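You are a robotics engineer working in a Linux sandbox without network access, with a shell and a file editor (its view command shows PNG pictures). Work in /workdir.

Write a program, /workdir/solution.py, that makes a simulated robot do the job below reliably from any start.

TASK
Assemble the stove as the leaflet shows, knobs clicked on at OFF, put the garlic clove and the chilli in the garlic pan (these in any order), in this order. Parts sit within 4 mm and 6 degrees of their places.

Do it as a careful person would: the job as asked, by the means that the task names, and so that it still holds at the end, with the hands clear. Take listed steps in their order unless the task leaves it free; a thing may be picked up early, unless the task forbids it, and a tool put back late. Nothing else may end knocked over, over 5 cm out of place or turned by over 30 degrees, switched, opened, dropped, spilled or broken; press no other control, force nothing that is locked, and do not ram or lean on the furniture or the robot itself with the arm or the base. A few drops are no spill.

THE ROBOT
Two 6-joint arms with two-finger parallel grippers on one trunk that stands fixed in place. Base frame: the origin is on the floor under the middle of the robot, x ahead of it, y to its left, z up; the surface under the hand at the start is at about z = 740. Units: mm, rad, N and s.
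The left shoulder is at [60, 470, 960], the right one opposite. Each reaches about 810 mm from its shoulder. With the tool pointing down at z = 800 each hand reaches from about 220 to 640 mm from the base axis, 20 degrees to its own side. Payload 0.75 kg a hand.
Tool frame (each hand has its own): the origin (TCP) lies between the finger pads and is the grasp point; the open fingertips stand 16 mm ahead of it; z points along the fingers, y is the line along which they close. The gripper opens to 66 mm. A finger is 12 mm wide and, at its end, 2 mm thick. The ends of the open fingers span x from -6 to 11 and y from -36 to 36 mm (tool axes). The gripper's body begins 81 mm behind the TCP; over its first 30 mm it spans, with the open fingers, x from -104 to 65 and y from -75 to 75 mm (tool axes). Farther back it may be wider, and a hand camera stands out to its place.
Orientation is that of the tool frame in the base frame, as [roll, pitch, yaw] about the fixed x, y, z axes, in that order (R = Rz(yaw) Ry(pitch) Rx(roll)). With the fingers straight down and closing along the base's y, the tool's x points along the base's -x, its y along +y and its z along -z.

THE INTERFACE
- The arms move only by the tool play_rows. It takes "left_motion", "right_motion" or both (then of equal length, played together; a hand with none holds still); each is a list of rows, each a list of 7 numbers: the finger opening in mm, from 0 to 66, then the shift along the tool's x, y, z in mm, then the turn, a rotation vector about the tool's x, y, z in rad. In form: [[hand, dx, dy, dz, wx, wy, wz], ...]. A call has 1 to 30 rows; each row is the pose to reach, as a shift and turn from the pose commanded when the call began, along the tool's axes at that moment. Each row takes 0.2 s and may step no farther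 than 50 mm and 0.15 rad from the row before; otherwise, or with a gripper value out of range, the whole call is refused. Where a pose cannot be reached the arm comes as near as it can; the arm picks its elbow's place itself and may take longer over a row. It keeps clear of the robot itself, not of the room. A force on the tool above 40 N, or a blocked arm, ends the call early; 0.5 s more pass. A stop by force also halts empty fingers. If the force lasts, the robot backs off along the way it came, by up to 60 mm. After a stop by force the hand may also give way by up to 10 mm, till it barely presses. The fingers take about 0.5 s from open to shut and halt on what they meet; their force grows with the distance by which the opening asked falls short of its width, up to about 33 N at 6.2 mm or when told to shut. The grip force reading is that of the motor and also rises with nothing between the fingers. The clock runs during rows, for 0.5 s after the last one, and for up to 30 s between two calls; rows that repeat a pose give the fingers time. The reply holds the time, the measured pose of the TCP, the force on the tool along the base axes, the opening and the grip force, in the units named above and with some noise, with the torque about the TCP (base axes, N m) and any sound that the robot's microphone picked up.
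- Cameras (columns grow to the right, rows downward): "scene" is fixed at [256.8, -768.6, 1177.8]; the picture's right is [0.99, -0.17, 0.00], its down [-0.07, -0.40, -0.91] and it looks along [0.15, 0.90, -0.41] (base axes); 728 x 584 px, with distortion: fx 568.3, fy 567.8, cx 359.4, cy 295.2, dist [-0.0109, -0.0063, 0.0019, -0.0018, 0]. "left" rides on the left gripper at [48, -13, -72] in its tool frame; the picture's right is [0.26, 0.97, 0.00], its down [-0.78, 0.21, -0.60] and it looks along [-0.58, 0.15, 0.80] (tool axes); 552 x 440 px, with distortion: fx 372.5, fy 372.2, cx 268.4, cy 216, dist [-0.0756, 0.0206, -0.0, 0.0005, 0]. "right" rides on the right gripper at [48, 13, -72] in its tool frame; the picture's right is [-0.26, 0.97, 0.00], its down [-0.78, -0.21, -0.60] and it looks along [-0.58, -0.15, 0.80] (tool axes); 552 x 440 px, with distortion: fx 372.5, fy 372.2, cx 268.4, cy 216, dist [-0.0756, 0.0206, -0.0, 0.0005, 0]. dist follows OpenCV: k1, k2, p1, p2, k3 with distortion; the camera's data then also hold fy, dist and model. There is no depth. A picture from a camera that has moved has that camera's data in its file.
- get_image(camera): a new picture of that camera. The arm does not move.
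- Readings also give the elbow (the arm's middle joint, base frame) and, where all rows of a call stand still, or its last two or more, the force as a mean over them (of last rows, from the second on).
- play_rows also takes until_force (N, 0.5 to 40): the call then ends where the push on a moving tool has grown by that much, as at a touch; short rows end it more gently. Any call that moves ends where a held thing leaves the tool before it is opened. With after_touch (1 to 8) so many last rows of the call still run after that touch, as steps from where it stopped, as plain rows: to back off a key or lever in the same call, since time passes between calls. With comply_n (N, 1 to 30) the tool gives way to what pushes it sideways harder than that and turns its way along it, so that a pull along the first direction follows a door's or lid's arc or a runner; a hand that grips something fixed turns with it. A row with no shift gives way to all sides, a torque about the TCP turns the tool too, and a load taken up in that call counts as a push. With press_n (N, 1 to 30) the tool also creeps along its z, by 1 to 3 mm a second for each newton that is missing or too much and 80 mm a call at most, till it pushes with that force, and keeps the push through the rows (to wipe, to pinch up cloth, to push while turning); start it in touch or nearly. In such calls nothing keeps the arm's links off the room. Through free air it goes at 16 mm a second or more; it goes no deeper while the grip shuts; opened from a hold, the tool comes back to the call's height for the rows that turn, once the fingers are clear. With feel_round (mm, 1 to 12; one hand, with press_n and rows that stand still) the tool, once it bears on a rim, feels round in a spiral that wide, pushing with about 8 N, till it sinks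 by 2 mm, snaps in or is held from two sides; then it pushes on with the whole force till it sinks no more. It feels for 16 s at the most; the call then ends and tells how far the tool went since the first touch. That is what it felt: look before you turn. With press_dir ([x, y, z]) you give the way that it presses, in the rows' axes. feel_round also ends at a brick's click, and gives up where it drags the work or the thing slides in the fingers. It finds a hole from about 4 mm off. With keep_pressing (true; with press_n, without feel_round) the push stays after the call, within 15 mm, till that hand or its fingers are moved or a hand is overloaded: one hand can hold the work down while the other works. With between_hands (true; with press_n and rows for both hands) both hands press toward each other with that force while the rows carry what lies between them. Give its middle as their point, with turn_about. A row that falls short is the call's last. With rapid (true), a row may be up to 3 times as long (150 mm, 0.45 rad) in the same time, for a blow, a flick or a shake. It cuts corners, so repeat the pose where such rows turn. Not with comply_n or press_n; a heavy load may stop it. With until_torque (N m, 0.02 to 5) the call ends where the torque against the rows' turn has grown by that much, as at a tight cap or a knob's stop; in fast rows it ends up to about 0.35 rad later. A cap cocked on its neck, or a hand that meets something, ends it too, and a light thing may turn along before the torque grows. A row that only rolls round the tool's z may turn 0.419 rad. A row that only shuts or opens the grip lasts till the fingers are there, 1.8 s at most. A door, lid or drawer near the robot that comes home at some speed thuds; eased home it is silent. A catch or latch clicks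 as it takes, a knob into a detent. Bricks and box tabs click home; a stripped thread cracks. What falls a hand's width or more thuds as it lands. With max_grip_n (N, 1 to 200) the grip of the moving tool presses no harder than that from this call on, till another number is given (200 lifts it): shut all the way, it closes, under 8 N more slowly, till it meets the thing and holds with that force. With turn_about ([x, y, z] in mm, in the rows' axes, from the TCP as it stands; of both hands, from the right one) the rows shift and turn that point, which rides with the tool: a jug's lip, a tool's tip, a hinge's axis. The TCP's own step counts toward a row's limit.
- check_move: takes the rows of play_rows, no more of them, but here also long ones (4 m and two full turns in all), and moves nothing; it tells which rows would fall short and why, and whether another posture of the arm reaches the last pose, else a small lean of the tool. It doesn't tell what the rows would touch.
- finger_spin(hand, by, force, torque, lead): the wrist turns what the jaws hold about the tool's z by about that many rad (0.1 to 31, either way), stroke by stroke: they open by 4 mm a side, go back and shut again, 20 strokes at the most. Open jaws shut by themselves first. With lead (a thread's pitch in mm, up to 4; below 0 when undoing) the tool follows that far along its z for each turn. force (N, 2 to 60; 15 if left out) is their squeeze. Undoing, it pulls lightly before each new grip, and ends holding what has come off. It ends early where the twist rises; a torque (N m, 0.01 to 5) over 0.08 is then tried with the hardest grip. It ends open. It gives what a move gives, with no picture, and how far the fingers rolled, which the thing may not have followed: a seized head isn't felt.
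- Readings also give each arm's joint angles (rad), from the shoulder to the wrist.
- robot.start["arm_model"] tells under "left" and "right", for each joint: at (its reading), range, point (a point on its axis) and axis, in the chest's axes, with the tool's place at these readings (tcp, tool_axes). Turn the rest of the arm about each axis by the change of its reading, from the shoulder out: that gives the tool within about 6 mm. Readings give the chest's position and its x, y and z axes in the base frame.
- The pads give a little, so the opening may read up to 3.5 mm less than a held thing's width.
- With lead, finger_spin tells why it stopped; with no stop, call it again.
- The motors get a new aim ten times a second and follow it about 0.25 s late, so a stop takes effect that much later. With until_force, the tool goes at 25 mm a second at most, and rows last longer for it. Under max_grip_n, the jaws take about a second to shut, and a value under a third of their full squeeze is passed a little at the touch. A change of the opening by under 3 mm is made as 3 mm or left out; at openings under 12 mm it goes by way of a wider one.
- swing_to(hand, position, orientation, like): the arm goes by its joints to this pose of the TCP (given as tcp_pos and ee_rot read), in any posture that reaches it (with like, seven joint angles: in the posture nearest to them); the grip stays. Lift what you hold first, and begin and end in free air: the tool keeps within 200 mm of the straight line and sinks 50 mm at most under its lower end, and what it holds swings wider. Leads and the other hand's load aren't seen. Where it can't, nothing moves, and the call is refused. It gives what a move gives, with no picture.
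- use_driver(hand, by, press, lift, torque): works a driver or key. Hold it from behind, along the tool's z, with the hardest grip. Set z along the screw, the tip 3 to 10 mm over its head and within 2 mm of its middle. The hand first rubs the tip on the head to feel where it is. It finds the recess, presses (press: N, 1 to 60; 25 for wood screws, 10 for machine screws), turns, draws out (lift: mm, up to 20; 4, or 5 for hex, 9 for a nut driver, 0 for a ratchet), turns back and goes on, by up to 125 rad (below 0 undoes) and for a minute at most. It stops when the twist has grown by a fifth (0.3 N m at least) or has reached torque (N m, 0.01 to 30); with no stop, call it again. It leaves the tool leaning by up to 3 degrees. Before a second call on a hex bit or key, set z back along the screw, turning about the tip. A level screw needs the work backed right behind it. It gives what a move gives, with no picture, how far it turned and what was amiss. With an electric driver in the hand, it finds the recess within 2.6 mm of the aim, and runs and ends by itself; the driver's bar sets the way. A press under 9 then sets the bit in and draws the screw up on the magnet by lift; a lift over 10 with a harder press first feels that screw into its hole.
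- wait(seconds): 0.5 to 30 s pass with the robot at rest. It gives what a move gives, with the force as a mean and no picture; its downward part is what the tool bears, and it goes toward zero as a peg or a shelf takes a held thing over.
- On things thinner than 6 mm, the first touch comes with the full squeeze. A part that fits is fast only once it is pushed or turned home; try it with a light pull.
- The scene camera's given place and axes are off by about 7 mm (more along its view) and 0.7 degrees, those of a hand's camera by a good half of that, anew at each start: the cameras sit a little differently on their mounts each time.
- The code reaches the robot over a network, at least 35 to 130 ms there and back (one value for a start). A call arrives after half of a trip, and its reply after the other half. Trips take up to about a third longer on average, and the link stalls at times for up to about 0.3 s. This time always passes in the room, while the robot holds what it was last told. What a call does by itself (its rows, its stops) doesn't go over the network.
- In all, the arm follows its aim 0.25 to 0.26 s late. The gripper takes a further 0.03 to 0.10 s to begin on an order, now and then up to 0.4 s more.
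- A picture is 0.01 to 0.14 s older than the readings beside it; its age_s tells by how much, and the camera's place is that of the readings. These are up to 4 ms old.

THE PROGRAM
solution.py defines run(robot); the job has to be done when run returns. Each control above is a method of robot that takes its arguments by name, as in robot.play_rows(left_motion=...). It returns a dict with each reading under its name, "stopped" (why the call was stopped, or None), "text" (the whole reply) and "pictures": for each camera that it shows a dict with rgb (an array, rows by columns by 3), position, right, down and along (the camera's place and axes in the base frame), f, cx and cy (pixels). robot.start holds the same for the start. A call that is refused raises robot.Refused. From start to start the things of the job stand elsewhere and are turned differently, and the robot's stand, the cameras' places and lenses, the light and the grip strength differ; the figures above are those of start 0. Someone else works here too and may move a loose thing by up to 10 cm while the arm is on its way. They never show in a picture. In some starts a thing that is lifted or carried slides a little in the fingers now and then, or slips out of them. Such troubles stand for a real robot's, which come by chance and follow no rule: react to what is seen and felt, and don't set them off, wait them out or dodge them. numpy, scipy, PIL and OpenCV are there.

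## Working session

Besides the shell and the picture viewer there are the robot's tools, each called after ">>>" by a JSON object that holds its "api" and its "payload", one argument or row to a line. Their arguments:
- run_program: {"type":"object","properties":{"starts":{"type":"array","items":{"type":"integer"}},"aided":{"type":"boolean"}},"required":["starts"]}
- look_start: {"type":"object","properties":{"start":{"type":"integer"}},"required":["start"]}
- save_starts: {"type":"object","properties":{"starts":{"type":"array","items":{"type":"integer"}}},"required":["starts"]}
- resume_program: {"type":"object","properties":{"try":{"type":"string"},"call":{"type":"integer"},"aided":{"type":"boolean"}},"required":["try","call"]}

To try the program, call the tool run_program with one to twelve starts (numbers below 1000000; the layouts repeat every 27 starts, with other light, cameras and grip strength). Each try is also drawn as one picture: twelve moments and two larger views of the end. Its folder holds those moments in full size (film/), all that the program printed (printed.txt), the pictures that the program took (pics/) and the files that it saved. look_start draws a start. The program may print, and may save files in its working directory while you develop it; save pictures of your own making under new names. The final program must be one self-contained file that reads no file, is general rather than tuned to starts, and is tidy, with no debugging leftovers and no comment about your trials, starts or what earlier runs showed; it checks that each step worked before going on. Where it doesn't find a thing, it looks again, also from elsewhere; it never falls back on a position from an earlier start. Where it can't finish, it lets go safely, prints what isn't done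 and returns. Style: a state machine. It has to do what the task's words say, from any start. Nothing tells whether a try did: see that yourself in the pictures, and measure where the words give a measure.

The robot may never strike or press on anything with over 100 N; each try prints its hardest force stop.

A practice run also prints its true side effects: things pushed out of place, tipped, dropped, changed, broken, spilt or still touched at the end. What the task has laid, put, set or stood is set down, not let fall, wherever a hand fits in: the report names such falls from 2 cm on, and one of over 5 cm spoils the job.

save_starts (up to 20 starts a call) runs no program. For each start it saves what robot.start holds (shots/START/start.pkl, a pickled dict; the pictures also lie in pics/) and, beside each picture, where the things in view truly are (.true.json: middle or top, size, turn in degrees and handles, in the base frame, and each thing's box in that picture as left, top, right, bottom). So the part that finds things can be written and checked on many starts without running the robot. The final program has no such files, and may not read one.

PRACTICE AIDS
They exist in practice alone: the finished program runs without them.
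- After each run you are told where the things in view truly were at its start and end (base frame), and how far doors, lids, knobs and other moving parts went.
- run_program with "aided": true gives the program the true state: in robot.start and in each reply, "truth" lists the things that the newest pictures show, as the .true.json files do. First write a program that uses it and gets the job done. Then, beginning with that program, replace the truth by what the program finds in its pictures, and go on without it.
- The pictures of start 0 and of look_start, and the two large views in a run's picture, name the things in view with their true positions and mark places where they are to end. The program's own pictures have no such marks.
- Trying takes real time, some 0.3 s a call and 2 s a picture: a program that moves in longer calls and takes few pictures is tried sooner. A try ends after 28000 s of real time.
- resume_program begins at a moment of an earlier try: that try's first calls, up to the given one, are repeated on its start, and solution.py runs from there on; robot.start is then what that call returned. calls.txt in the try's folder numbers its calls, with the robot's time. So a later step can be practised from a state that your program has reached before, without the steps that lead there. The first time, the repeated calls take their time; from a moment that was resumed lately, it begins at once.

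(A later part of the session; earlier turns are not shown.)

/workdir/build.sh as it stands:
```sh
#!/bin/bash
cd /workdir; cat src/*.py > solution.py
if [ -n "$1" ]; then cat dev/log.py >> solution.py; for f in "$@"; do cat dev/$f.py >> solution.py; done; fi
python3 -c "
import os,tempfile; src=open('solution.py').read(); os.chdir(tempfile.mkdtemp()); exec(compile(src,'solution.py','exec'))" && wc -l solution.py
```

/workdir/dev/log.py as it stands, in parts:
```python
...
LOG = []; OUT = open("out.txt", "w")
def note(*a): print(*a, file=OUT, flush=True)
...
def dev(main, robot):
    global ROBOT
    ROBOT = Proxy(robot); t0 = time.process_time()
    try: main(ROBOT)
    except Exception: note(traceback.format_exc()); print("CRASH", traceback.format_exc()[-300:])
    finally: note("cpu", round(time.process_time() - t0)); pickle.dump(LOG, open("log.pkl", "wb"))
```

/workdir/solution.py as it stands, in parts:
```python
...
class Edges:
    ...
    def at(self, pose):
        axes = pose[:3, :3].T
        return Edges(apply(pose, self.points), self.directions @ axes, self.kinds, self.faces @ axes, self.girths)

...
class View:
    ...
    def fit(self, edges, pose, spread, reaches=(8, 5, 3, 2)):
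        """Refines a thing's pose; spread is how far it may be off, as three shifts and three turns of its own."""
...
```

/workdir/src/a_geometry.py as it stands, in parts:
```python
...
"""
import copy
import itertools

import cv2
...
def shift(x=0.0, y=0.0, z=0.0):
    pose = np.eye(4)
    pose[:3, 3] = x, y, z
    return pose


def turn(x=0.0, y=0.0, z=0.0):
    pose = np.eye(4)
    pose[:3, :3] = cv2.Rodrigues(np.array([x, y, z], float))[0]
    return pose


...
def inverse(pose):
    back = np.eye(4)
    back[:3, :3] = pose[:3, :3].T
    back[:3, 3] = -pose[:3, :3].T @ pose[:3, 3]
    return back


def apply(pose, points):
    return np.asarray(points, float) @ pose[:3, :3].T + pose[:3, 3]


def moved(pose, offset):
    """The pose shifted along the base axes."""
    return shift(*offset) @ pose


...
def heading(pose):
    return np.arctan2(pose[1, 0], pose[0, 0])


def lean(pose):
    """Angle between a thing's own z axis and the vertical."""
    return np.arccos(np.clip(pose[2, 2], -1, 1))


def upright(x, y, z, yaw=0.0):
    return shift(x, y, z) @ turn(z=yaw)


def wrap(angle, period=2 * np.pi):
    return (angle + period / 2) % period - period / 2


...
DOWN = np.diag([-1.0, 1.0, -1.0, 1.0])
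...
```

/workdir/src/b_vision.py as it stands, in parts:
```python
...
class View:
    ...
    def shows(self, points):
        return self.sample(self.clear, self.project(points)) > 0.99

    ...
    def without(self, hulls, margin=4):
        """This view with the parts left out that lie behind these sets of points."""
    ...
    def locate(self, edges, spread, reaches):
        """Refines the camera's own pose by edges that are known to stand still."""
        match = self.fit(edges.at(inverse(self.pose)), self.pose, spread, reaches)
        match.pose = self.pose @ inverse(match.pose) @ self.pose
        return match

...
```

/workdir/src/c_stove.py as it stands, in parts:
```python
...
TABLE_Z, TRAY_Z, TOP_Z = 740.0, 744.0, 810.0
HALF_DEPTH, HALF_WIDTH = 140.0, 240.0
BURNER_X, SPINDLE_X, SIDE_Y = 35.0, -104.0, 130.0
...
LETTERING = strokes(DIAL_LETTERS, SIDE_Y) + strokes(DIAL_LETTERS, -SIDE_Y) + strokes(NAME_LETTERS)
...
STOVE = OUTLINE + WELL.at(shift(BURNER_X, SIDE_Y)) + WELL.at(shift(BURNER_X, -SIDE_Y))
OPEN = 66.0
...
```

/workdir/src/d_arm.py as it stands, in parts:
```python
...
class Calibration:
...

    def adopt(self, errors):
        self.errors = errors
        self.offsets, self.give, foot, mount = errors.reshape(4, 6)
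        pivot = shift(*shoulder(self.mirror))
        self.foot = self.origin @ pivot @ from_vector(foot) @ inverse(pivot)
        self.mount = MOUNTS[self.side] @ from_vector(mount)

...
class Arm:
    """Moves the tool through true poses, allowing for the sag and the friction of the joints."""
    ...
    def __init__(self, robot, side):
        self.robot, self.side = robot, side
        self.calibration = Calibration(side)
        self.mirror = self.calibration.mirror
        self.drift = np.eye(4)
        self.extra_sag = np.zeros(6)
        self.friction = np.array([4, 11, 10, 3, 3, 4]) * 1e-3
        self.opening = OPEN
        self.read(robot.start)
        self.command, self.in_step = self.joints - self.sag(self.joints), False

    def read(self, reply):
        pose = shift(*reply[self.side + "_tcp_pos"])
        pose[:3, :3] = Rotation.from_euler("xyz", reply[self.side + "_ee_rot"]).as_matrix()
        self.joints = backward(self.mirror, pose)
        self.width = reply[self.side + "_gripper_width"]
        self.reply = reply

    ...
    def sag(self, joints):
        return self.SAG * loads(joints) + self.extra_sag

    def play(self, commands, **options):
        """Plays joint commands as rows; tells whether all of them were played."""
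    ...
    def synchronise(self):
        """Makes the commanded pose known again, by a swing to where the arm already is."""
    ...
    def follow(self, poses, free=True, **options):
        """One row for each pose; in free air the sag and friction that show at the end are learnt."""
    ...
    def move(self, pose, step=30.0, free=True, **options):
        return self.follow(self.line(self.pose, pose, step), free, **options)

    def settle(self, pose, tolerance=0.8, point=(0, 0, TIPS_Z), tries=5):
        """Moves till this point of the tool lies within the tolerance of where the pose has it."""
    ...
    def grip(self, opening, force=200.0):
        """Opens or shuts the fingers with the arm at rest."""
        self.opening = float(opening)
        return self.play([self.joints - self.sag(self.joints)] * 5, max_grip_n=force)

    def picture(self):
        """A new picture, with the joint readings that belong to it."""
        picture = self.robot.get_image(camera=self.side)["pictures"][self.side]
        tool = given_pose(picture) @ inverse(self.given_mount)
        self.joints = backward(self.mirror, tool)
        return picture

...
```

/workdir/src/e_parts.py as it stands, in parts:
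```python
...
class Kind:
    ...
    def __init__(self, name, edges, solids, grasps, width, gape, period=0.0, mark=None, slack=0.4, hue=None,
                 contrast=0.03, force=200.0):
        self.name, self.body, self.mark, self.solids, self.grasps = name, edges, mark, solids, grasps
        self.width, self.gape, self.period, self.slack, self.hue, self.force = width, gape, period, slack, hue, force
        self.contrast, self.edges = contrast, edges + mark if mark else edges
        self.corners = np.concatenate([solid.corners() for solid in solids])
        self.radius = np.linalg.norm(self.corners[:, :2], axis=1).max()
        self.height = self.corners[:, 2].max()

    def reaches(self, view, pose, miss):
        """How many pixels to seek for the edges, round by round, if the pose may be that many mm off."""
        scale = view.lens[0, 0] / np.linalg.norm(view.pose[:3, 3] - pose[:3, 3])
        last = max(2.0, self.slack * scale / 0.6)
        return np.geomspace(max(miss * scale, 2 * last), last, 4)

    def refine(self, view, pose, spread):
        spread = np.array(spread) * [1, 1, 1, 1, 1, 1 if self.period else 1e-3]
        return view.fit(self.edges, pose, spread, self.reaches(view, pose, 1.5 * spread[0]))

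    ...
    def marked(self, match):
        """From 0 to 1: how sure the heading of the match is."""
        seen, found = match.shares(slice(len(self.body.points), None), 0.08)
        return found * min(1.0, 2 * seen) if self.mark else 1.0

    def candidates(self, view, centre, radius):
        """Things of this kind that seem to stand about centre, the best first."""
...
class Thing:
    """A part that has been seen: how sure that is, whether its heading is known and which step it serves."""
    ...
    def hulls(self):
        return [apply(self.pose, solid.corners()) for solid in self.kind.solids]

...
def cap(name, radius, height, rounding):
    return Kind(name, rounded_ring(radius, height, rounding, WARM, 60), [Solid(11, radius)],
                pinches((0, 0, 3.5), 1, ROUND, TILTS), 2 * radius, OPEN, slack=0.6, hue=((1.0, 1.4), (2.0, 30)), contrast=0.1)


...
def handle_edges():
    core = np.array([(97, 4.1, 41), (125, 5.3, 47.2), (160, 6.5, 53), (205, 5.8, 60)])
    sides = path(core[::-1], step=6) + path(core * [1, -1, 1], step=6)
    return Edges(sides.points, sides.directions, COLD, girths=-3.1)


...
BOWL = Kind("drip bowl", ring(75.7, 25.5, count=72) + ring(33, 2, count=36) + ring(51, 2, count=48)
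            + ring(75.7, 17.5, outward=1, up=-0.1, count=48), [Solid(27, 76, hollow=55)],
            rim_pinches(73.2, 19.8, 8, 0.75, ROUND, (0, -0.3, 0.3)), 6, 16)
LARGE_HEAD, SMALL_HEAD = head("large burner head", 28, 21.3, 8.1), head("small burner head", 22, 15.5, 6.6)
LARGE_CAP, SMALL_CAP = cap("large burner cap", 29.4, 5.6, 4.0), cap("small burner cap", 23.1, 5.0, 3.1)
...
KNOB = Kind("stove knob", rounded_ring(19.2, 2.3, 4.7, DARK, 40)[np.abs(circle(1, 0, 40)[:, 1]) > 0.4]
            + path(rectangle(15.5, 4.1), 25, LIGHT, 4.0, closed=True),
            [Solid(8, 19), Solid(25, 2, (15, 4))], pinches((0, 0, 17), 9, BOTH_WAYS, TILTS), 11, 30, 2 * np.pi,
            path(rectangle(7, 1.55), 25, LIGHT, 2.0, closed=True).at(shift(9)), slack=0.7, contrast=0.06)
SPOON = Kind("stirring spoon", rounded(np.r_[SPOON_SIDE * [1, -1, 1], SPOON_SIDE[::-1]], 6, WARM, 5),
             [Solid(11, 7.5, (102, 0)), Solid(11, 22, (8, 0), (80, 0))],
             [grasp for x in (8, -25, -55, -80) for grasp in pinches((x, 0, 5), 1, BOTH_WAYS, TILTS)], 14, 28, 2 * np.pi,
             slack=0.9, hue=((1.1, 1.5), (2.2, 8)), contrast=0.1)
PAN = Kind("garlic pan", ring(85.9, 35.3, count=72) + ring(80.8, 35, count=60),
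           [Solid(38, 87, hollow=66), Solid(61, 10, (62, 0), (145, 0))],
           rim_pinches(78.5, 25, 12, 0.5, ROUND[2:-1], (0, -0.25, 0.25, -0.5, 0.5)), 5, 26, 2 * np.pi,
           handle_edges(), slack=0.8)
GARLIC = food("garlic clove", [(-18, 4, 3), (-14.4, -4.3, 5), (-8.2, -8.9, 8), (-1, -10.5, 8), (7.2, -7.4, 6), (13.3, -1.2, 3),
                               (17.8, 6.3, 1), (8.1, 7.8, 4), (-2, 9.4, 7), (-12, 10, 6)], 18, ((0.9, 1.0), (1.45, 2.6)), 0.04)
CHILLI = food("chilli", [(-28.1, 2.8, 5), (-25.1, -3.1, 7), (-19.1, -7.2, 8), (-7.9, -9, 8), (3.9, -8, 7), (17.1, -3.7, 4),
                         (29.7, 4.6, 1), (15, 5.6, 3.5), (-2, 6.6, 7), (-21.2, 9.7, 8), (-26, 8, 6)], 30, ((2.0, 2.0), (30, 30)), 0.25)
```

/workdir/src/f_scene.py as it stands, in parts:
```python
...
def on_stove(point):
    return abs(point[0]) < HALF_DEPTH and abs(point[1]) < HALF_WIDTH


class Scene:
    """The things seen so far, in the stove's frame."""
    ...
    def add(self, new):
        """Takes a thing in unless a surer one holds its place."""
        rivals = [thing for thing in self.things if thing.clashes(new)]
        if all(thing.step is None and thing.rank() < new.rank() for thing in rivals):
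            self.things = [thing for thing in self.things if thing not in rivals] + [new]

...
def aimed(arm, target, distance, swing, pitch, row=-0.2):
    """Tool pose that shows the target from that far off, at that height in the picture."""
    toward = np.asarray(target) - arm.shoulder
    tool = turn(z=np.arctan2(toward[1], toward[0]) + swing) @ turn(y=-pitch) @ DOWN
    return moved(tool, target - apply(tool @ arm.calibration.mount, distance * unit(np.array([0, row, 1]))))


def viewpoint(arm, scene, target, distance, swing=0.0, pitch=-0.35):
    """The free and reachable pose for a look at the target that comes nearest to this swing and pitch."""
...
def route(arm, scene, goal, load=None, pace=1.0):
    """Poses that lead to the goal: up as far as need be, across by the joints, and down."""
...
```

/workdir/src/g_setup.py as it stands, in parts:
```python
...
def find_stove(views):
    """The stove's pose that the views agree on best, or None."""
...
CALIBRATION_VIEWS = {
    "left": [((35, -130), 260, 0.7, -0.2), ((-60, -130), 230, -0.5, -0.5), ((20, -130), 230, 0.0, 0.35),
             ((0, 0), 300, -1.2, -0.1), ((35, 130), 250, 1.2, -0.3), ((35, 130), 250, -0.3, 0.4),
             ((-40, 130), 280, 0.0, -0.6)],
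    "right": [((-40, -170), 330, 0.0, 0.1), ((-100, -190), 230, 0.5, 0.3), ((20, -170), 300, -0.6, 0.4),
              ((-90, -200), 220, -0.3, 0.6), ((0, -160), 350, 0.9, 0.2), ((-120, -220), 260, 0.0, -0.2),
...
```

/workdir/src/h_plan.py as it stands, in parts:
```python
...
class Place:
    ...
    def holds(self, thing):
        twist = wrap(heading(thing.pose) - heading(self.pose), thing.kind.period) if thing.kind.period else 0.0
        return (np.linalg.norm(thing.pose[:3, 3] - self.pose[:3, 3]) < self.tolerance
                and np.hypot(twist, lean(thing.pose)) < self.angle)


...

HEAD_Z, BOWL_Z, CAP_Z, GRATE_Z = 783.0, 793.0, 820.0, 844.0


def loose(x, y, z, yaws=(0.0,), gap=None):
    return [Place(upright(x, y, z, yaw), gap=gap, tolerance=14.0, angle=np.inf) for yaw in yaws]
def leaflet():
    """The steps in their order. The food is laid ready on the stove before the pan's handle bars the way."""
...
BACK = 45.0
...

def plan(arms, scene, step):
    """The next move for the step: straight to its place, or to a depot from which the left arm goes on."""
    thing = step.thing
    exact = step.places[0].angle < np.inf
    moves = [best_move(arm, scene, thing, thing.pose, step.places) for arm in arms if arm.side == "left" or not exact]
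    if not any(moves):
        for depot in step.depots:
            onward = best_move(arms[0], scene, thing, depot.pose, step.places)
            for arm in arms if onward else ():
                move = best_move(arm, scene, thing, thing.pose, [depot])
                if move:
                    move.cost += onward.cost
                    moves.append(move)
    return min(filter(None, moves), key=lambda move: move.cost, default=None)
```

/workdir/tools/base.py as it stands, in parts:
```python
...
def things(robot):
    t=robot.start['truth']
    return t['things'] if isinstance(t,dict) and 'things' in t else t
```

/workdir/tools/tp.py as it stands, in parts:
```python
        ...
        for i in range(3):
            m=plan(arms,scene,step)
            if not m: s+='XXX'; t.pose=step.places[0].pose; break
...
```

```bash
cd /workdir && cat > src/i_job.py <<'E'


# ---------------------------------------------------------------- the job

class State(enum.Enum):
    CALIBRATE, SURVEY, PLAN, SEEK, APPROACH, GRASP, CARRY, SET_DOWN, RELEASE, CHECK, RECOVER, REVIEW, FINISH = range(13)


class Stopped(Exception):
    """A move in free air was cut short."""


SURVEY_SPOTS = {"right": [(-110, -370), (-110, -520), (30, -530), (30, -380), (170, -380), (170, -530)],
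                "left": [(0, 380), (200, 380), (280, 0), (280, -170)]}
TRAY_KINDS = (BOWL, LARGE_HEAD, SMALL_HEAD, LARGE_CAP, SMALL_CAP, KNOB, SPOON, GARLIC, CHILLI)
SURE, LIKELY = 0.7, 0.6
HOVER = 24.0
MOST_TRIES = 9


class Job:
    """The state machine: each state is a method that returns the next state."""

    def __init__(self, robot):
        self.robot = robot
        self.arms = [Arm(robot, "left"), Arm(robot, "right")]
        self.scene = Scene()
        self.steps = leaflet()
        self.arm = None
        self.step = self.move = self.held = None
        self.surveys = self.reviews = 0

    def run(self):
        state = State.CALIBRATE
        while state:
            try:
                state = getattr(self, state.name.lower())()
            except (Stopped, self.robot.Refused):
                state = State.RECOVER if state not in (State.CALIBRATE, State.FINISH) else None

    # ---- moving and looking

    def park(self):
        arm = self.arm
        if arm:
            home = arm.calibration.foot @ upright(330, -arm.mirror * 430, 950) @ DOWN
            self.travel(arm, home)
            self.arm = None

    def travel(self, arm, goal):
        """Brings the arm to the goal, the other one being out of the way."""
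        if self.arm is not arm:
            self.park()
            self.arm = arm
        arm.synchronise()
        arm.drift = np.eye(4)
        load = self.load() if self.held is not None else None
        if not arm.follow(route(arm, self.scene, goal, load, 0.6 if load else 1.0)):
            raise Stopped

    def load(self):
        self.step.thing.pose = self.arm.pose @ self.held
        return self.step.thing

    def look(self):
        """A view from the working arm, whose own pose is corrected by the stove where that shows."""
        arm = self.arm
        view = arm.view(arm.picture(), arm.joints)
        if self.held is not None:
            self.load()
        bare = view.without(hull for thing in self.scene.things if thing.pose[2, 3] > TRAY_Z + 25
                            for hull in thing.hulls())
        near = np.linalg.norm(LETTERING.points - view.pose[:3, 3], axis=1) < 190
        match = bare.locate(STOVE + LETTERING[near], (0.8, 0.8, 0.6, 0.003, 0.003, 0.003), (6, 4, 2.5, 2))
        if match.visible.sum() > 25 and match.found > 0.75:
            arm.drift = match.pose @ inverse(view.pose) @ arm.drift
            view.pose = match.pose
        return view

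    def look_at(self, target, distance, swing=0.0, arms=None):
        """A view of the target from whichever arm can take it, or None."""
        for arm in arms or sorted(self.arms, key=lambda arm: np.linalg.norm(arm.shoulder - target)):
            pose = viewpoint(arm, self.scene, np.array(target, float), distance, swing)
            if pose is not None:
                arm.opening = OPEN
                self.travel(arm, pose)
                return self.look()
        return None

    def note_things(self, view, kinds, centre, radius):
        """Adds to the scene what the view shows of these kinds, on the table or on the stove."""
        for kind in kinds:
            for level in kind.levels:
                for thing in kind.candidates(view, (centre[0], centre[1], level), radius):
                    if thing.merit > LIKELY and on_stove(thing.pose[:3, 3]) == (level > TRAY_Z + 25):
                        self.scene.add(thing)

    def track(self, view, thing, tilt=0.01):
        """The thing as this view shows it near its known pose, or None."""
        kind = thing.kind
        match = kind.refine(view, thing.pose, (2.5, 2.5, 2, tilt, tilt, 0.08))
        sights = [Thing(kind, match.pose, kind.merit(view, match), thing.headed)]
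        if sights[0].merit < 0.85 or kind is KNOB and kind.marked(match) < 0.5:
            sights[0].headed = kind.marked(match) > 0.5
            sights += kind.candidates(view, thing.pose[:3, 3], 25)
        best = max(sights, key=Thing.rank)
        return best if best.merit > LIKELY else None

    def sight_load(self):
        """Measures how the thing lies in the fingers; tells whether it was seen there."""
        view, kind = self.look(), self.step.kind
        tool, best, most = self.arm.pose, None, 0.5
        slides = [(0, 0, 0)] + list(itertools.product((-5, 0, 5), (-3, 4), (-0.15, 0, 0.15)))
        for x, z, pitch in slides:
            guess = shift(x, 0, z) @ turn(y=pitch) @ self.held
            match = view.fit(kind.edges.at(guess), tool, (2, 1, 2, 0.03, 0.06, 0.03), kind.reaches(view, tool @ guess, 3.5))
            match.pose = match.pose @ guess
            merit = kind.merit(view, match) - 0.01 * np.linalg.norm([x, z, 30 * pitch]) ** 0.5
            if merit > most:
                best, most = match.pose, merit
            if most > 0.8:
                break
        if best is not None:
            self.held = inverse(tool) @ best
        return best is not None

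    def holding(self):
        return self.arm.opening == 0 and self.arm.width > max(0.8, self.step.kind.width - 8)

    def bring(self, height, tolerance=None):
        """Moves the held thing to this height over its goal; gives the height at which it then is."""
        arm, goal = self.arm, self.move.goal
        tool = moved(goal, (0, 0, height)) @ inverse(self.held)
        if not (arm.settle(tool, tolerance, self.held[:3, 3]) if tolerance else arm.move(tool, 5.0, free=False)):
            raise Stopped
        return self.load().pose[2, 3] - goal[2, 3]

    def push(self, force, **options):
        """Presses straight down with the force."""
        arm = self.arm
        down = arm.pose[:3, :3].T @ [0, 0, -1]
        arm.play([arm.command] * 10, press_n=force, press_dir=down.tolist(), **options)
        return self.load().pose[2, 3] - self.move.goal[2, 3]

    def let_go(self):
        """Opens the fingers and draws them clear."""
        arm = self.arm
        arm.grip(self.step.kind.gape)
        self.held = None
        arm.unload()
        if not arm.move(arm.pose @ shift(z=-BACK), 9.0):
            raise Stopped

    # ---- the states

    def calibrate(self):
        left, right = self.arms
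        shots = {arm: [(self.robot.start["pictures"][arm.side], arm.joints)] for arm in self.arms}
        for arm in self.arms:
            arm.synchronise()
        right.move(shift(330, -330, 1000) @ DOWN)
        stove = None
        for count, (x, y) in enumerate(itertools.product((400, 300, 520), (150, 330))):
            left.move(aimed(left, np.array([x, y, TOP_Z]), 320, 0.4, -0.2))
            shots[left].append((left.picture(), left.joints))
            stove = find_stove([left.view(*shot) for shot in shots[left]]) if count else None
            if stove is not None:
                break
        else:
            return State.FINISH
        origin = inverse(stove)
        for arm in self.arms:
            arm.calibration.start_from(origin)
            for (x, y), distance, swing, pitch in CALIBRATION_VIEWS[arm.side]:
                pose = viewpoint(arm, self.scene, np.array([x, y, TOP_Z]), distance, swing, pitch)
                if pose is not None:
                    self.travel(arm, pose)
                    shots[arm].append((arm.picture(), arm.joints))
            if calibrate(arm, shots[arm]) < 4:
                return State.FINISH
            origin = arm.calibration.foot
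        return State.SURVEY

    def survey(self):
        swing, scale = (0.0, 0.5, -0.5, 0.9)[self.surveys % 4], 1 + 0.12 * (self.surveys % 3)
        self.surveys += 1
        wanted = {step.kind for step in self.steps if not step.done}
        for arm in self.arms[::-1]:
            for x, y in SURVEY_SPOTS[arm.side]:
                view = self.look_at((x * scale, y * scale, TRAY_Z), 280 * scale, swing, [arm])
                kinds = [kind for kind in wanted if (kind in TRAY_KINDS) == (arm.side == "right") or self.surveys > 1]
                if view:
                    self.note_things(view, kinds, (x * scale, y * scale), 190)
        return State.PLAN

    def plan(self):
        step = self.step = next((step for step in self.steps if not step.done), None)
        if step is None:
            return State.REVIEW
        step.tries += 1
        if step.tries > MOST_TRIES:
            return State.FINISH
        if step.thing:
            choice = [step.thing]
        else:
            wanted = sum(other.kind is step.kind and not other.done for other in self.steps)
            free = [thing for thing in self.scene.things if thing.kind is step.kind
                    and (thing.step is None or thing.kind.force < 10)]
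            choice = sorted(free, key=Thing.rank)[-1 if step.kind.force < 10 else -wanted:]
        if not choice:
            return State.SURVEY
        moves = {thing: plan(self.arms, self.scene, step, thing) for thing in choice if thing.headed}
        step.thing = min(choice, key=lambda thing: moves[thing].cost if moves.get(thing) else np.inf)
        step.thing.step, self.move = step, moves.get(step.thing)
        return State.APPROACH if self.move else State.SEEK

    def seek(self):
        """Looks for the step's thing round its last place, from several sides."""
        step, lost = self.step, self.step.thing
        self.scene.things.remove(lost)
        step.thing, centre = None, lost.pose[:3, 3]
        known = list(self.scene.things)
        for swing in np.roll([0, 0.7, -0.7, 1.3], step.tries):
            view = self.look_at(centre, 270 + step.kind.radius / 2, swing)
            if view:
                self.note_things(view, [step.kind], centre, 150)
            fresh = [thing for thing in self.scene.things if thing not in known and thing.headed and thing.merit > SURE]
            if fresh:
                step.thing = max(fresh, key=Thing.rank)
                break
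        return State.PLAN

    def approach(self):
        arm, thing = self.move.arm, self.step.thing
        arm.opening = thing.kind.gape
        self.travel(arm, thing.pose @ self.move.grasp @ shift(z=-BACK))
        sight = self.track(self.look(), thing)
        if sight is None or not sight.headed:
            return State.SEEK
        change = np.linalg.norm(apply(sight.pose, thing.kind.corners) - apply(thing.pose, thing.kind.corners), axis=1)
        thing.pose = sight.pose
        return State.GRASP if change.max() < 14 else State.PLAN

    def grasp(self):
        arm, thing = self.arm, self.step.thing
        tool = thing.pose @ self.move.grasp
        if not (arm.settle(tool @ shift(z=-24), 1.0) and arm.move(tool, 6.0, free=False)):
            raise Stopped
        if np.linalg.norm(arm.pose[:3, 3] - tool[:3, 3]) > 1.2:
            arm.move(tool, 6.0, free=False)
        arm.grip(0, thing.kind.force)
        if not self.holding() or arm.width > thing.kind.width + 6:
            self.let_go()
            return State.PLAN
        self.held = inverse(arm.pose) @ thing.pose
        self.held[1, 3] = inverse(self.move.grasp)[1, 3]
        return State.CARRY

    def carry(self):
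        arm, place = self.arm, self.move.place
        if not arm.move(moved(arm.pose, (0, 0, 20)), 5.0):
            raise Stopped
        self.travel(arm, moved(self.move.goal, (0, 0, place.entry + HOVER)) @ inverse(self.held))
        self.sight_load()
        return State.SET_DOWN if self.holding() else State.RECOVER

    def set_down(self):
        place = self.move.place
        self.bring(max(place.entry, place.gap or 0) + 7, 1.5)
        if place.entry:
            self.sight_load()
        self.bring(max(place.entry, place.gap or 0) + 4, 0.7)
        if place.gap is not None:
            self.bring(place.gap)
            return State.RELEASE
        for aim in np.r_[np.arange(place.entry - 2, 3, -6), 0, -3, -6, -9]:
            height = self.bring(aim)
            if height - aim > 2.2:
                break
        if height > 3.5 and place.entry:
            height = self.push(10, feel_round=4)
        if place.clicks:
            self.push(25)
        return State.RELEASE

    def release(self):
        self.load()
        self.let_go()
        return State.CHECK

    def check(self):
        step, thing = self.step, self.step.thing
        sight = self.track(self.look(), thing, 0.05 if self.move.place.entry else 0.01)
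        if sight is None:
            return State.SEEK
        thing.pose = sight.pose
        step.done = any(place.holds(thing) for place in step.places)
        return State.PLAN

    def recover(self):
        """After a stop: a thing still held is set down anew, a lost one is sought."""
        self.step.tries += 1
        if self.step.tries > MOST_TRIES:
            return State.FINISH
        if self.held is not None and self.holding():
            return State.CARRY
        if self.held is not None:
            self.load()
        self.let_go()
        return State.SEEK if self.step.thing else State.PLAN

    def review(self):
        return State.FINISH

    def finish(self):
        if self.held is not None:
            self.let_go()
        self.park()
        undone = [step.name for step in self.steps if not step.done]
        print("Not done: " + "; ".join(undone) if undone else "All done.")
        return None


def run(robot):
    Job(robot).run()
E
python3 - <<'E'
s=open('src/a_geometry.py').read(); s=s.replace("import copy\n","import copy\nimport enum\n"); open('src/a_geometry.py','w').write(s)
s=open('src/h_plan.py').read()
s=s.replace("def plan(arms, scene, step):","def plan(arms, scene, step, thing):").replace("    thing = step.thing\n    exact","    exact")
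open('src/h_plan.py','w').write(s)
s=open('tools/tp.py').read(); s=s.replace("plan(arms,scene,step)","plan(arms,scene,step,t)"); open('tools/tp.py','w').write(s)
s=open('src/d_arm.py').read()
s=s.replace('''    def adopt(self''','''    def start_from(self, origin):
        self.origin = origin
        self.adopt(self.errors)

    def adopt(self''')
s=s.replace("        self.extra_sag = np.zeros(6)\n","        self.extra_sag, self.empty_sag = np.zeros(6), np.zeros(6)\n")
s=s.replace('''        self.opening = float(opening)
        return self.play([self.joints - self.sag(self.joints)] * 5, max_grip_n=force)
''','''        if self.opening > 0:
            self.empty_sag = self.extra_sag.copy()
        self.opening, self.extra_sag = float(opening), self.empty_sag.copy()
        return self.play([self.joints - self.sag(self.joints)] * 4, max_grip_n=force)
''')
open('src/d_arm.py','w').write(s)
s=open('src/i_job.py').read(); s=s.replace("        arm.unload()\n",""); open('src/i_job.py','w').write(s)
s=open('src/e_parts.py').read()
s=s.replace("contrast=0.03, force=200.0):","contrast=0.03, force=200.0, levels=(TRAY_Z, TOP_Z)):").replace("        self.contrast, self.edges = contrast, ","        self.contrast, self.levels, self.edges = contrast, levels, ")
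s=s.replace("contrast=0.1)\nPAN","contrast=0.1, levels=(TRAY_Z + 8, GRATE_Z))\nPAN").replace("handle_edges(), slack=0.8)","handle_edges(), slack=0.8, levels=(TABLE_Z, GRATE_Z))")
open('src/e_parts.py','w').write(s)
s=open('src/h_plan.py').read(); s=s.replace("HEAD_Z, BOWL_Z, CAP_Z, GRATE_Z = 783.0, 793.0, 820.0, 844.0\n\n\n",""); open('src/h_plan.py','w').write(s)
s=open('src/c_stove.py').read(); s=s.replace("HALF_DEPTH, HALF_WIDTH = 140","HEAD_Z, BOWL_Z, CAP_Z, GRATE_Z = 783.0, 793.0, 820.0, 844.0\nHALF_DEPTH, HALF_WIDTH = 140"); open('src/c_stove.py','w').write(s)
E
cat > dev/trace.py <<'E'
def P(T, ref=None):
    p = T[:3, 3] - (ref[:3, 3] if ref is not None else 0); t = np.degrees(T[:2, 2])
    return "(%.1f %.1f %.1f|%.1f %.1f %.0f)" % (*p, *t, np.degrees(wrap(heading(T) - (heading(ref) if ref is not None else 0))))
STOVE_T = []
def true_of(thing):
    out = []
    for t in ROBOT.truth or []:
        if t["name"] == "table stove body" and not STOVE_T: STOVE_T.append(upright(*t["centre"][:2], 0, np.radians(t["yaw"] + 90)))
    for t in ROBOT.truth or []:
        if STOVE_T and t["name"] == ("pan" if thing.kind is PAN else thing.kind.name):
            p = apply(inverse(STOVE_T[0]), t.get("centre", t.get("top"))); out.append((np.linalg.norm(p - thing.pose[:3, 3]), "T(%.0f %.0f %.0f|%.0f)" % (*p, t["yaw"] - np.degrees(heading(STOVE_T[0])))))
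    return min(out)[1] if out else ""
def wrapm(name, after):
    f = getattr(Job, name)
    def g(self, *a, **k):
        n = ROBOT.n + 1
        try: r = f(self, *a, **k)
        except (Stopped, ROBOT.Refused) as e: note("#%d" % n, name, "EXC", repr(e)[:200]); raise
        after(self, n, r, *a); return r
    setattr(Job, name, g)
def snap(self, tag, thing=None):
    LOG.append(dict(t="mark", n=ROBOT.n, tag=tag, kind=thing.kind.name if thing else None, pose=thing.pose.copy() if thing else None, held=self.held))
SNAPS = {}
def _plan(self, n, r):
    m = self.move
    if r is State.APPROACH: note("#%d t=%.0f PLAN %s try %d %s cost %.1f tilt %.0f from %s to %s" % (ROBOT.n, ROBOT.clock, self.step.name, self.step.tries, m.arm.side, m.cost, np.degrees(lean(self.step.thing.pose @ m.grasp @ DOWN)), P(self.step.thing.pose), P(m.goal)))
    else: note("#%d PLAN ->" % ROBOT.n, r, self.step and self.step.name)
wrapm("plan", _plan)
wrapm("survey", lambda s, n, r: note("SURVEY", "; ".join("%s %.2f%s %s" % (t.kind.name, t.merit, "" if t.headed else "?", P(t.pose)) for t in s.scene.things)))
wrapm("calibrate", lambda s, n, r: [note("CAL", a.side, a.calibration.errors[:6] * 1e3, a.calibration.errors[18:21], P(inverse(a.calibration.foot))) for a in s.arms])
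def _look(s, n, v):
    [e for e in LOG if e["t"] == "view"][-1].update(pose=v.pose); s._d = "d%s" % (s.arm.pose[:3, 3] - s.arm.calibration.tool(s.arm.joints)[:3, 3]); true_of(Thing(BOWL, np.eye(4)))
wrapm("look", _look)
def _track(s, n, r, view, thing, *a):
    note("   #%d track" % ROBOT.n, s._d, "%.2f%s %s was %s" % (r.merit, "" if r.headed else "?", P(r.pose), P(thing.pose, r.pose)) if r else "NONE " + P(thing.pose), true_of(thing)); snap(s, "track", r or thing)
wrapm("track", _track)
wrapm("sight_load", lambda s, n, r: (note("   #%d load" % ROBOT.n, s._d, r, "slid", P(s.move.grasp @ s.held), "at", P(s.load().pose), true_of(s.step.thing), "w", s.arm.width), snap(s, "load", s.step.thing)))
wrapm("grasp", lambda s, n, r: note("   #%d grasp" % ROBOT.n, r.name, "w", s.arm.width, s.arm.reply[s.arm.side + "_grasp_force"], P(s.move.grasp @ s.held) if s.held is not None else ""))
wrapm("bring", lambda s, n, r, h, *a: note("     #%d bring %.0f:" % (ROBOT.n, h), P(s.step.thing.pose, s.move.goal), s.arm.reply[s.arm.side + "_contact_force"]))
wrapm("push", lambda s, n, r, h, *a: note("     #%d push %.0f:" % (ROBOT.n, h), P(s.step.thing.pose, s.move.goal), s.arm.reply[s.arm.side + "_contact_force"]))
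wrapm("check", lambda s, n, r: note("   CHECK", "done" if s.step.done else r.name))
for _n in ("seek", "recover", "review"): wrapm(_n, lambda s, n, r, _n=_n: note("#%d" % n, _n.upper(), r.name, s.step and s.step.thing and P(s.step.thing.pose)))
for _n in ("travel",): wrapm(_n, lambda *a: None)
def main(robot):
    job = Job(robot); tweak(job); job.run()
def tweak(job): pass
def run(robot): dev(main, robot)
E
cat > dev/lenient.py <<'E'
_check = Job.check
def _lenient(self):
    r = _check(self)
    if self.move.place in self.step.places: self.step.done = True; return State.PLAN
    return r
Job.check = _lenient
MOST_TRIES = 4
def tweak(job): job.steps = job.steps[:NSTEPS]
NSTEPS = 6
E
./build.sh trace lenient
```

```text
1536 solution.py
```

>>> {"api": "run_program", "payload": {
  "starts": [0],
  "aided": true
}}

```text
start 0: the program ran to its end; ended at 176 s after 89 calls; force stops 1, the hardest at 46 N; side effects: ts bowl1 is still touched; picture: runs/009_start0/film.png
truly, at the start (base frame, mm): table stove body middle [429.0, 287.0, 780.0], turned -89.0 degrees; drip bowl middle [627.0, -80.0, 757.0], turned -91.0 degrees; large burner head middle [330.0, -31.0, 766.0], turned -91.0 degrees; large burner cap middle [430.0, -194.0, 749.0], turned -91.0 degrees; pan support middle [605.0, 669.0, 761.0], turned -93.0 degrees; drip bowl middle [455.0, -78.0, 757.0], turned -91.0 degrees; small burner head middle [665.0, -200.0, 766.0], turned -91.0 degrees; small burner cap middle [329.0, -111.0, 749.0], turned -91.0 degrees; pan support middle [397.0, 679.0, 761.0], turned -93.0 degrees; stirring spoon middle [575.0, -262.0, 757.0], turned -91.0 degrees; garlic pan middle [717.0, 193.0, 770.0], turned -91.0 degrees; stove knob middle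 [328.0, -186.0, 756.0], turned -66.0 degrees; stove knob middle [327.0, -251.0, 756.0], turned -131.0 degrees; garlic clove middle [501.0, -198.0, 753.0], turned -21.0 degrees; pan top [717.0, 257.0, 744.0], turned -91.0 degrees; chilli middle [586.0, -198.0, 752.0], turned 4.0 degrees
truly, at the end (base frame, mm): table stove body middle [429.0, 287.0, 780.0], turned -89.0 degrees; drip bowl middle [627.0, -80.0, 757.0], turned -91.0 degrees; large burner head middle [330.0, -31.0, 766.0], turned -91.0 degrees; large burner cap middle [430.0, -194.0, 749.0], turned -91.0 degrees; drip bowl middle [562.0, 69.0, 984.0], turned -159.0 degrees; small burner head middle [665.0, -200.0, 766.0], turned -91.0 degrees; small burner cap middle [329.0, -111.0, 749.0], turned -91.0 degrees; pan support middle [397.0, 679.0, 761.0], turned -93.0 degrees; stirring spoon middle [575.0, -262.0, 757.0], turned -91.0 degrees; garlic pan middle [717.0, 193.0, 770.0], turned -91.0 degrees; stove knob middle [328.0, -186.0, 756.0], turned -66.0 degrees; stove knob middle [327.0, -251.0, 756.0], turned -131.0 degrees; garlic clove middle [501.0, -198.0, 753.0], turned -21.0 degrees; pan top [717.0, 257.0, 744.0], turned -91.0 degrees; chilli middle [586.0, -198.0, 752.0], turned 4.0 degrees; dishcloth middle [414.0, -503.0, 753.0], its own corners [[555.0, -470.0, 741.0], [494.0, -615.0, 741.0], [298.0, -498.0, 741.0], [350.0, -342.0, 741.0]], 41% lying open
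```

```bash
cd /workdir && cat runs/009_start0/out.txt | head -120 && ls runs/009_start0 && wc -l src/*.py dev/*.py tools/*.py
```

```text
CAL left [ 0.1 -0.7 -9.7 21.9 33.8  9.2] [ 0.1 -1.1 -1.9] (423.6 286.6 3.8|-0.1 -0.2 0)
CAL right [ -0.2  -7.   -4.3  26.  -35.3  -3.9] [-1.2  2.8  5.5] (430.7 293.1 5.5|-0.1 -0.2 1)
SURVEY small burner cap 1.00 (-105.8 -395.6 743.0|-0.0 -0.0 -0); large burner head 0.96 (-104.0 -315.5 744.2|-0.2 -0.1 -0); drip bowl 0.98 (22.7 -361.8 743.4|-0.8 -0.5 -0); large burner cap 1.00 (-5.1 -479.4 740.9|-0.0 0.1 0); drip bowl 0.99 (193.0 -368.7 744.1|-0.5 0.3 0); small burner head 0.95 (229.6 -490.1 744.5|-0.2 0.0 0)
#58 t=119 PLAN drip bowl in the large well try 1 left cost 3.7 tilt 46 from (22.7 -361.8 743.4|-0.8 -0.5 -0) to (35.0 130.0 793.0|0.0 0.0 -90)
   #61 track d[0. 0. 0.] 0.73 (21.1 -364.8 743.1|-0.4 -0.2 -0) was (1.6 3.0 0.2|-0.8 -0.5 -0) T(20 -365 757|-92)
   #69 grasp CARRY w 9.8 33.0 (1.4 2.5 -2.2|0.2 -0.0 0)
  #73 play_rows STOP stopped in row 4 (left hand): the force on the tool passed its limit at 46 N (the readings are from after the stop); the commanded pose is now the measured one ['stops so far: 1, the hardest at 46 N', 'stopped in row 4 (left hand): the force on the tool passed its limit at 46 N (the readings are from after the stop); the commanded pose is now the measured one']
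#71 travel EXC Stopped()
#74 RECOVER CARRY (21.9 -363.0 760.4|-0.2 -0.9 0)
   #79 load d[0. 0. 0.] False slid (1.4 2.5 -2.2|0.2 -0.0 0) at (-45.8 -278.3 971.0|-2.0 12.6 -63) T(-42 -273 966|-163) w 9.1
#80 bring EXC Refused('row 9 steps farther than a row can; nothing moved')
#87 RECOVER CARRY (-45.8 -278.3 971.0|-2.0 12.6 -63)
#88 RECOVER CARRY (-45.8 -278.3 971.0|-2.0 12.6 -63)
#89 RECOVER FINISH (-45.8 -278.3 971.0|-2.0 12.6 -63)
cpu 18
calls.txt
film
film.png
log.pkl
out.txt
pics
printed.txt
solution.py
   132 src/a_geometry.py
   262 src/b_vision.py
    65 src/c_stove.py
   192 src/d_arm.py
   197 src/e_parts.py
    94 src/f_scene.py
    61 src/g_setup.py
   122 src/h_plan.py
   324 src/i_job.py
     9 dev/lenient.py
    31 dev/log.py
    36 dev/survey.py
    47 dev/trace.py
    16 tools/ba.py
    73 tools/base.py
     8 tools/c2.py
    32 tools/cam.py
    44 tools/circ.py
    17 tools/core.py
    37 tools/fingers.py
    36 tools/fit.py
    34 tools/idn.py
    66 tools/jm.py
    28 tools/kin.py
    20 tools/lagfit.py
    15 tools/lay.py
    18 tools/leaf.py
    37 tools/leaf2.py
    19 tools/lg.py
    16 tools/mnt.py
    15 tools/mont.py
    10 tools/parts.py
    29 tools/plan1.py
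    47 tools/rl.py
    37 tools/stove_ba.py
     9 tools/t1.py
     5 tools/t10.py
    16 tools/t11.py
    13 tools/t12.py
    18 tools/t13.py
    31 tools/t14.py
    14 tools/t15.py
     8 tools/t16.py
    15 tools/t17.py
    18 tools/t2.py
    28 tools/t3.py
    11 tools/t4.py
     6 tools/t5.py
    38 tools/t6.py
    10 tools/t7.py
    15 tools/t8.py
     7 tools/t9.py
    27 tools/tp.py
  2515 total
```

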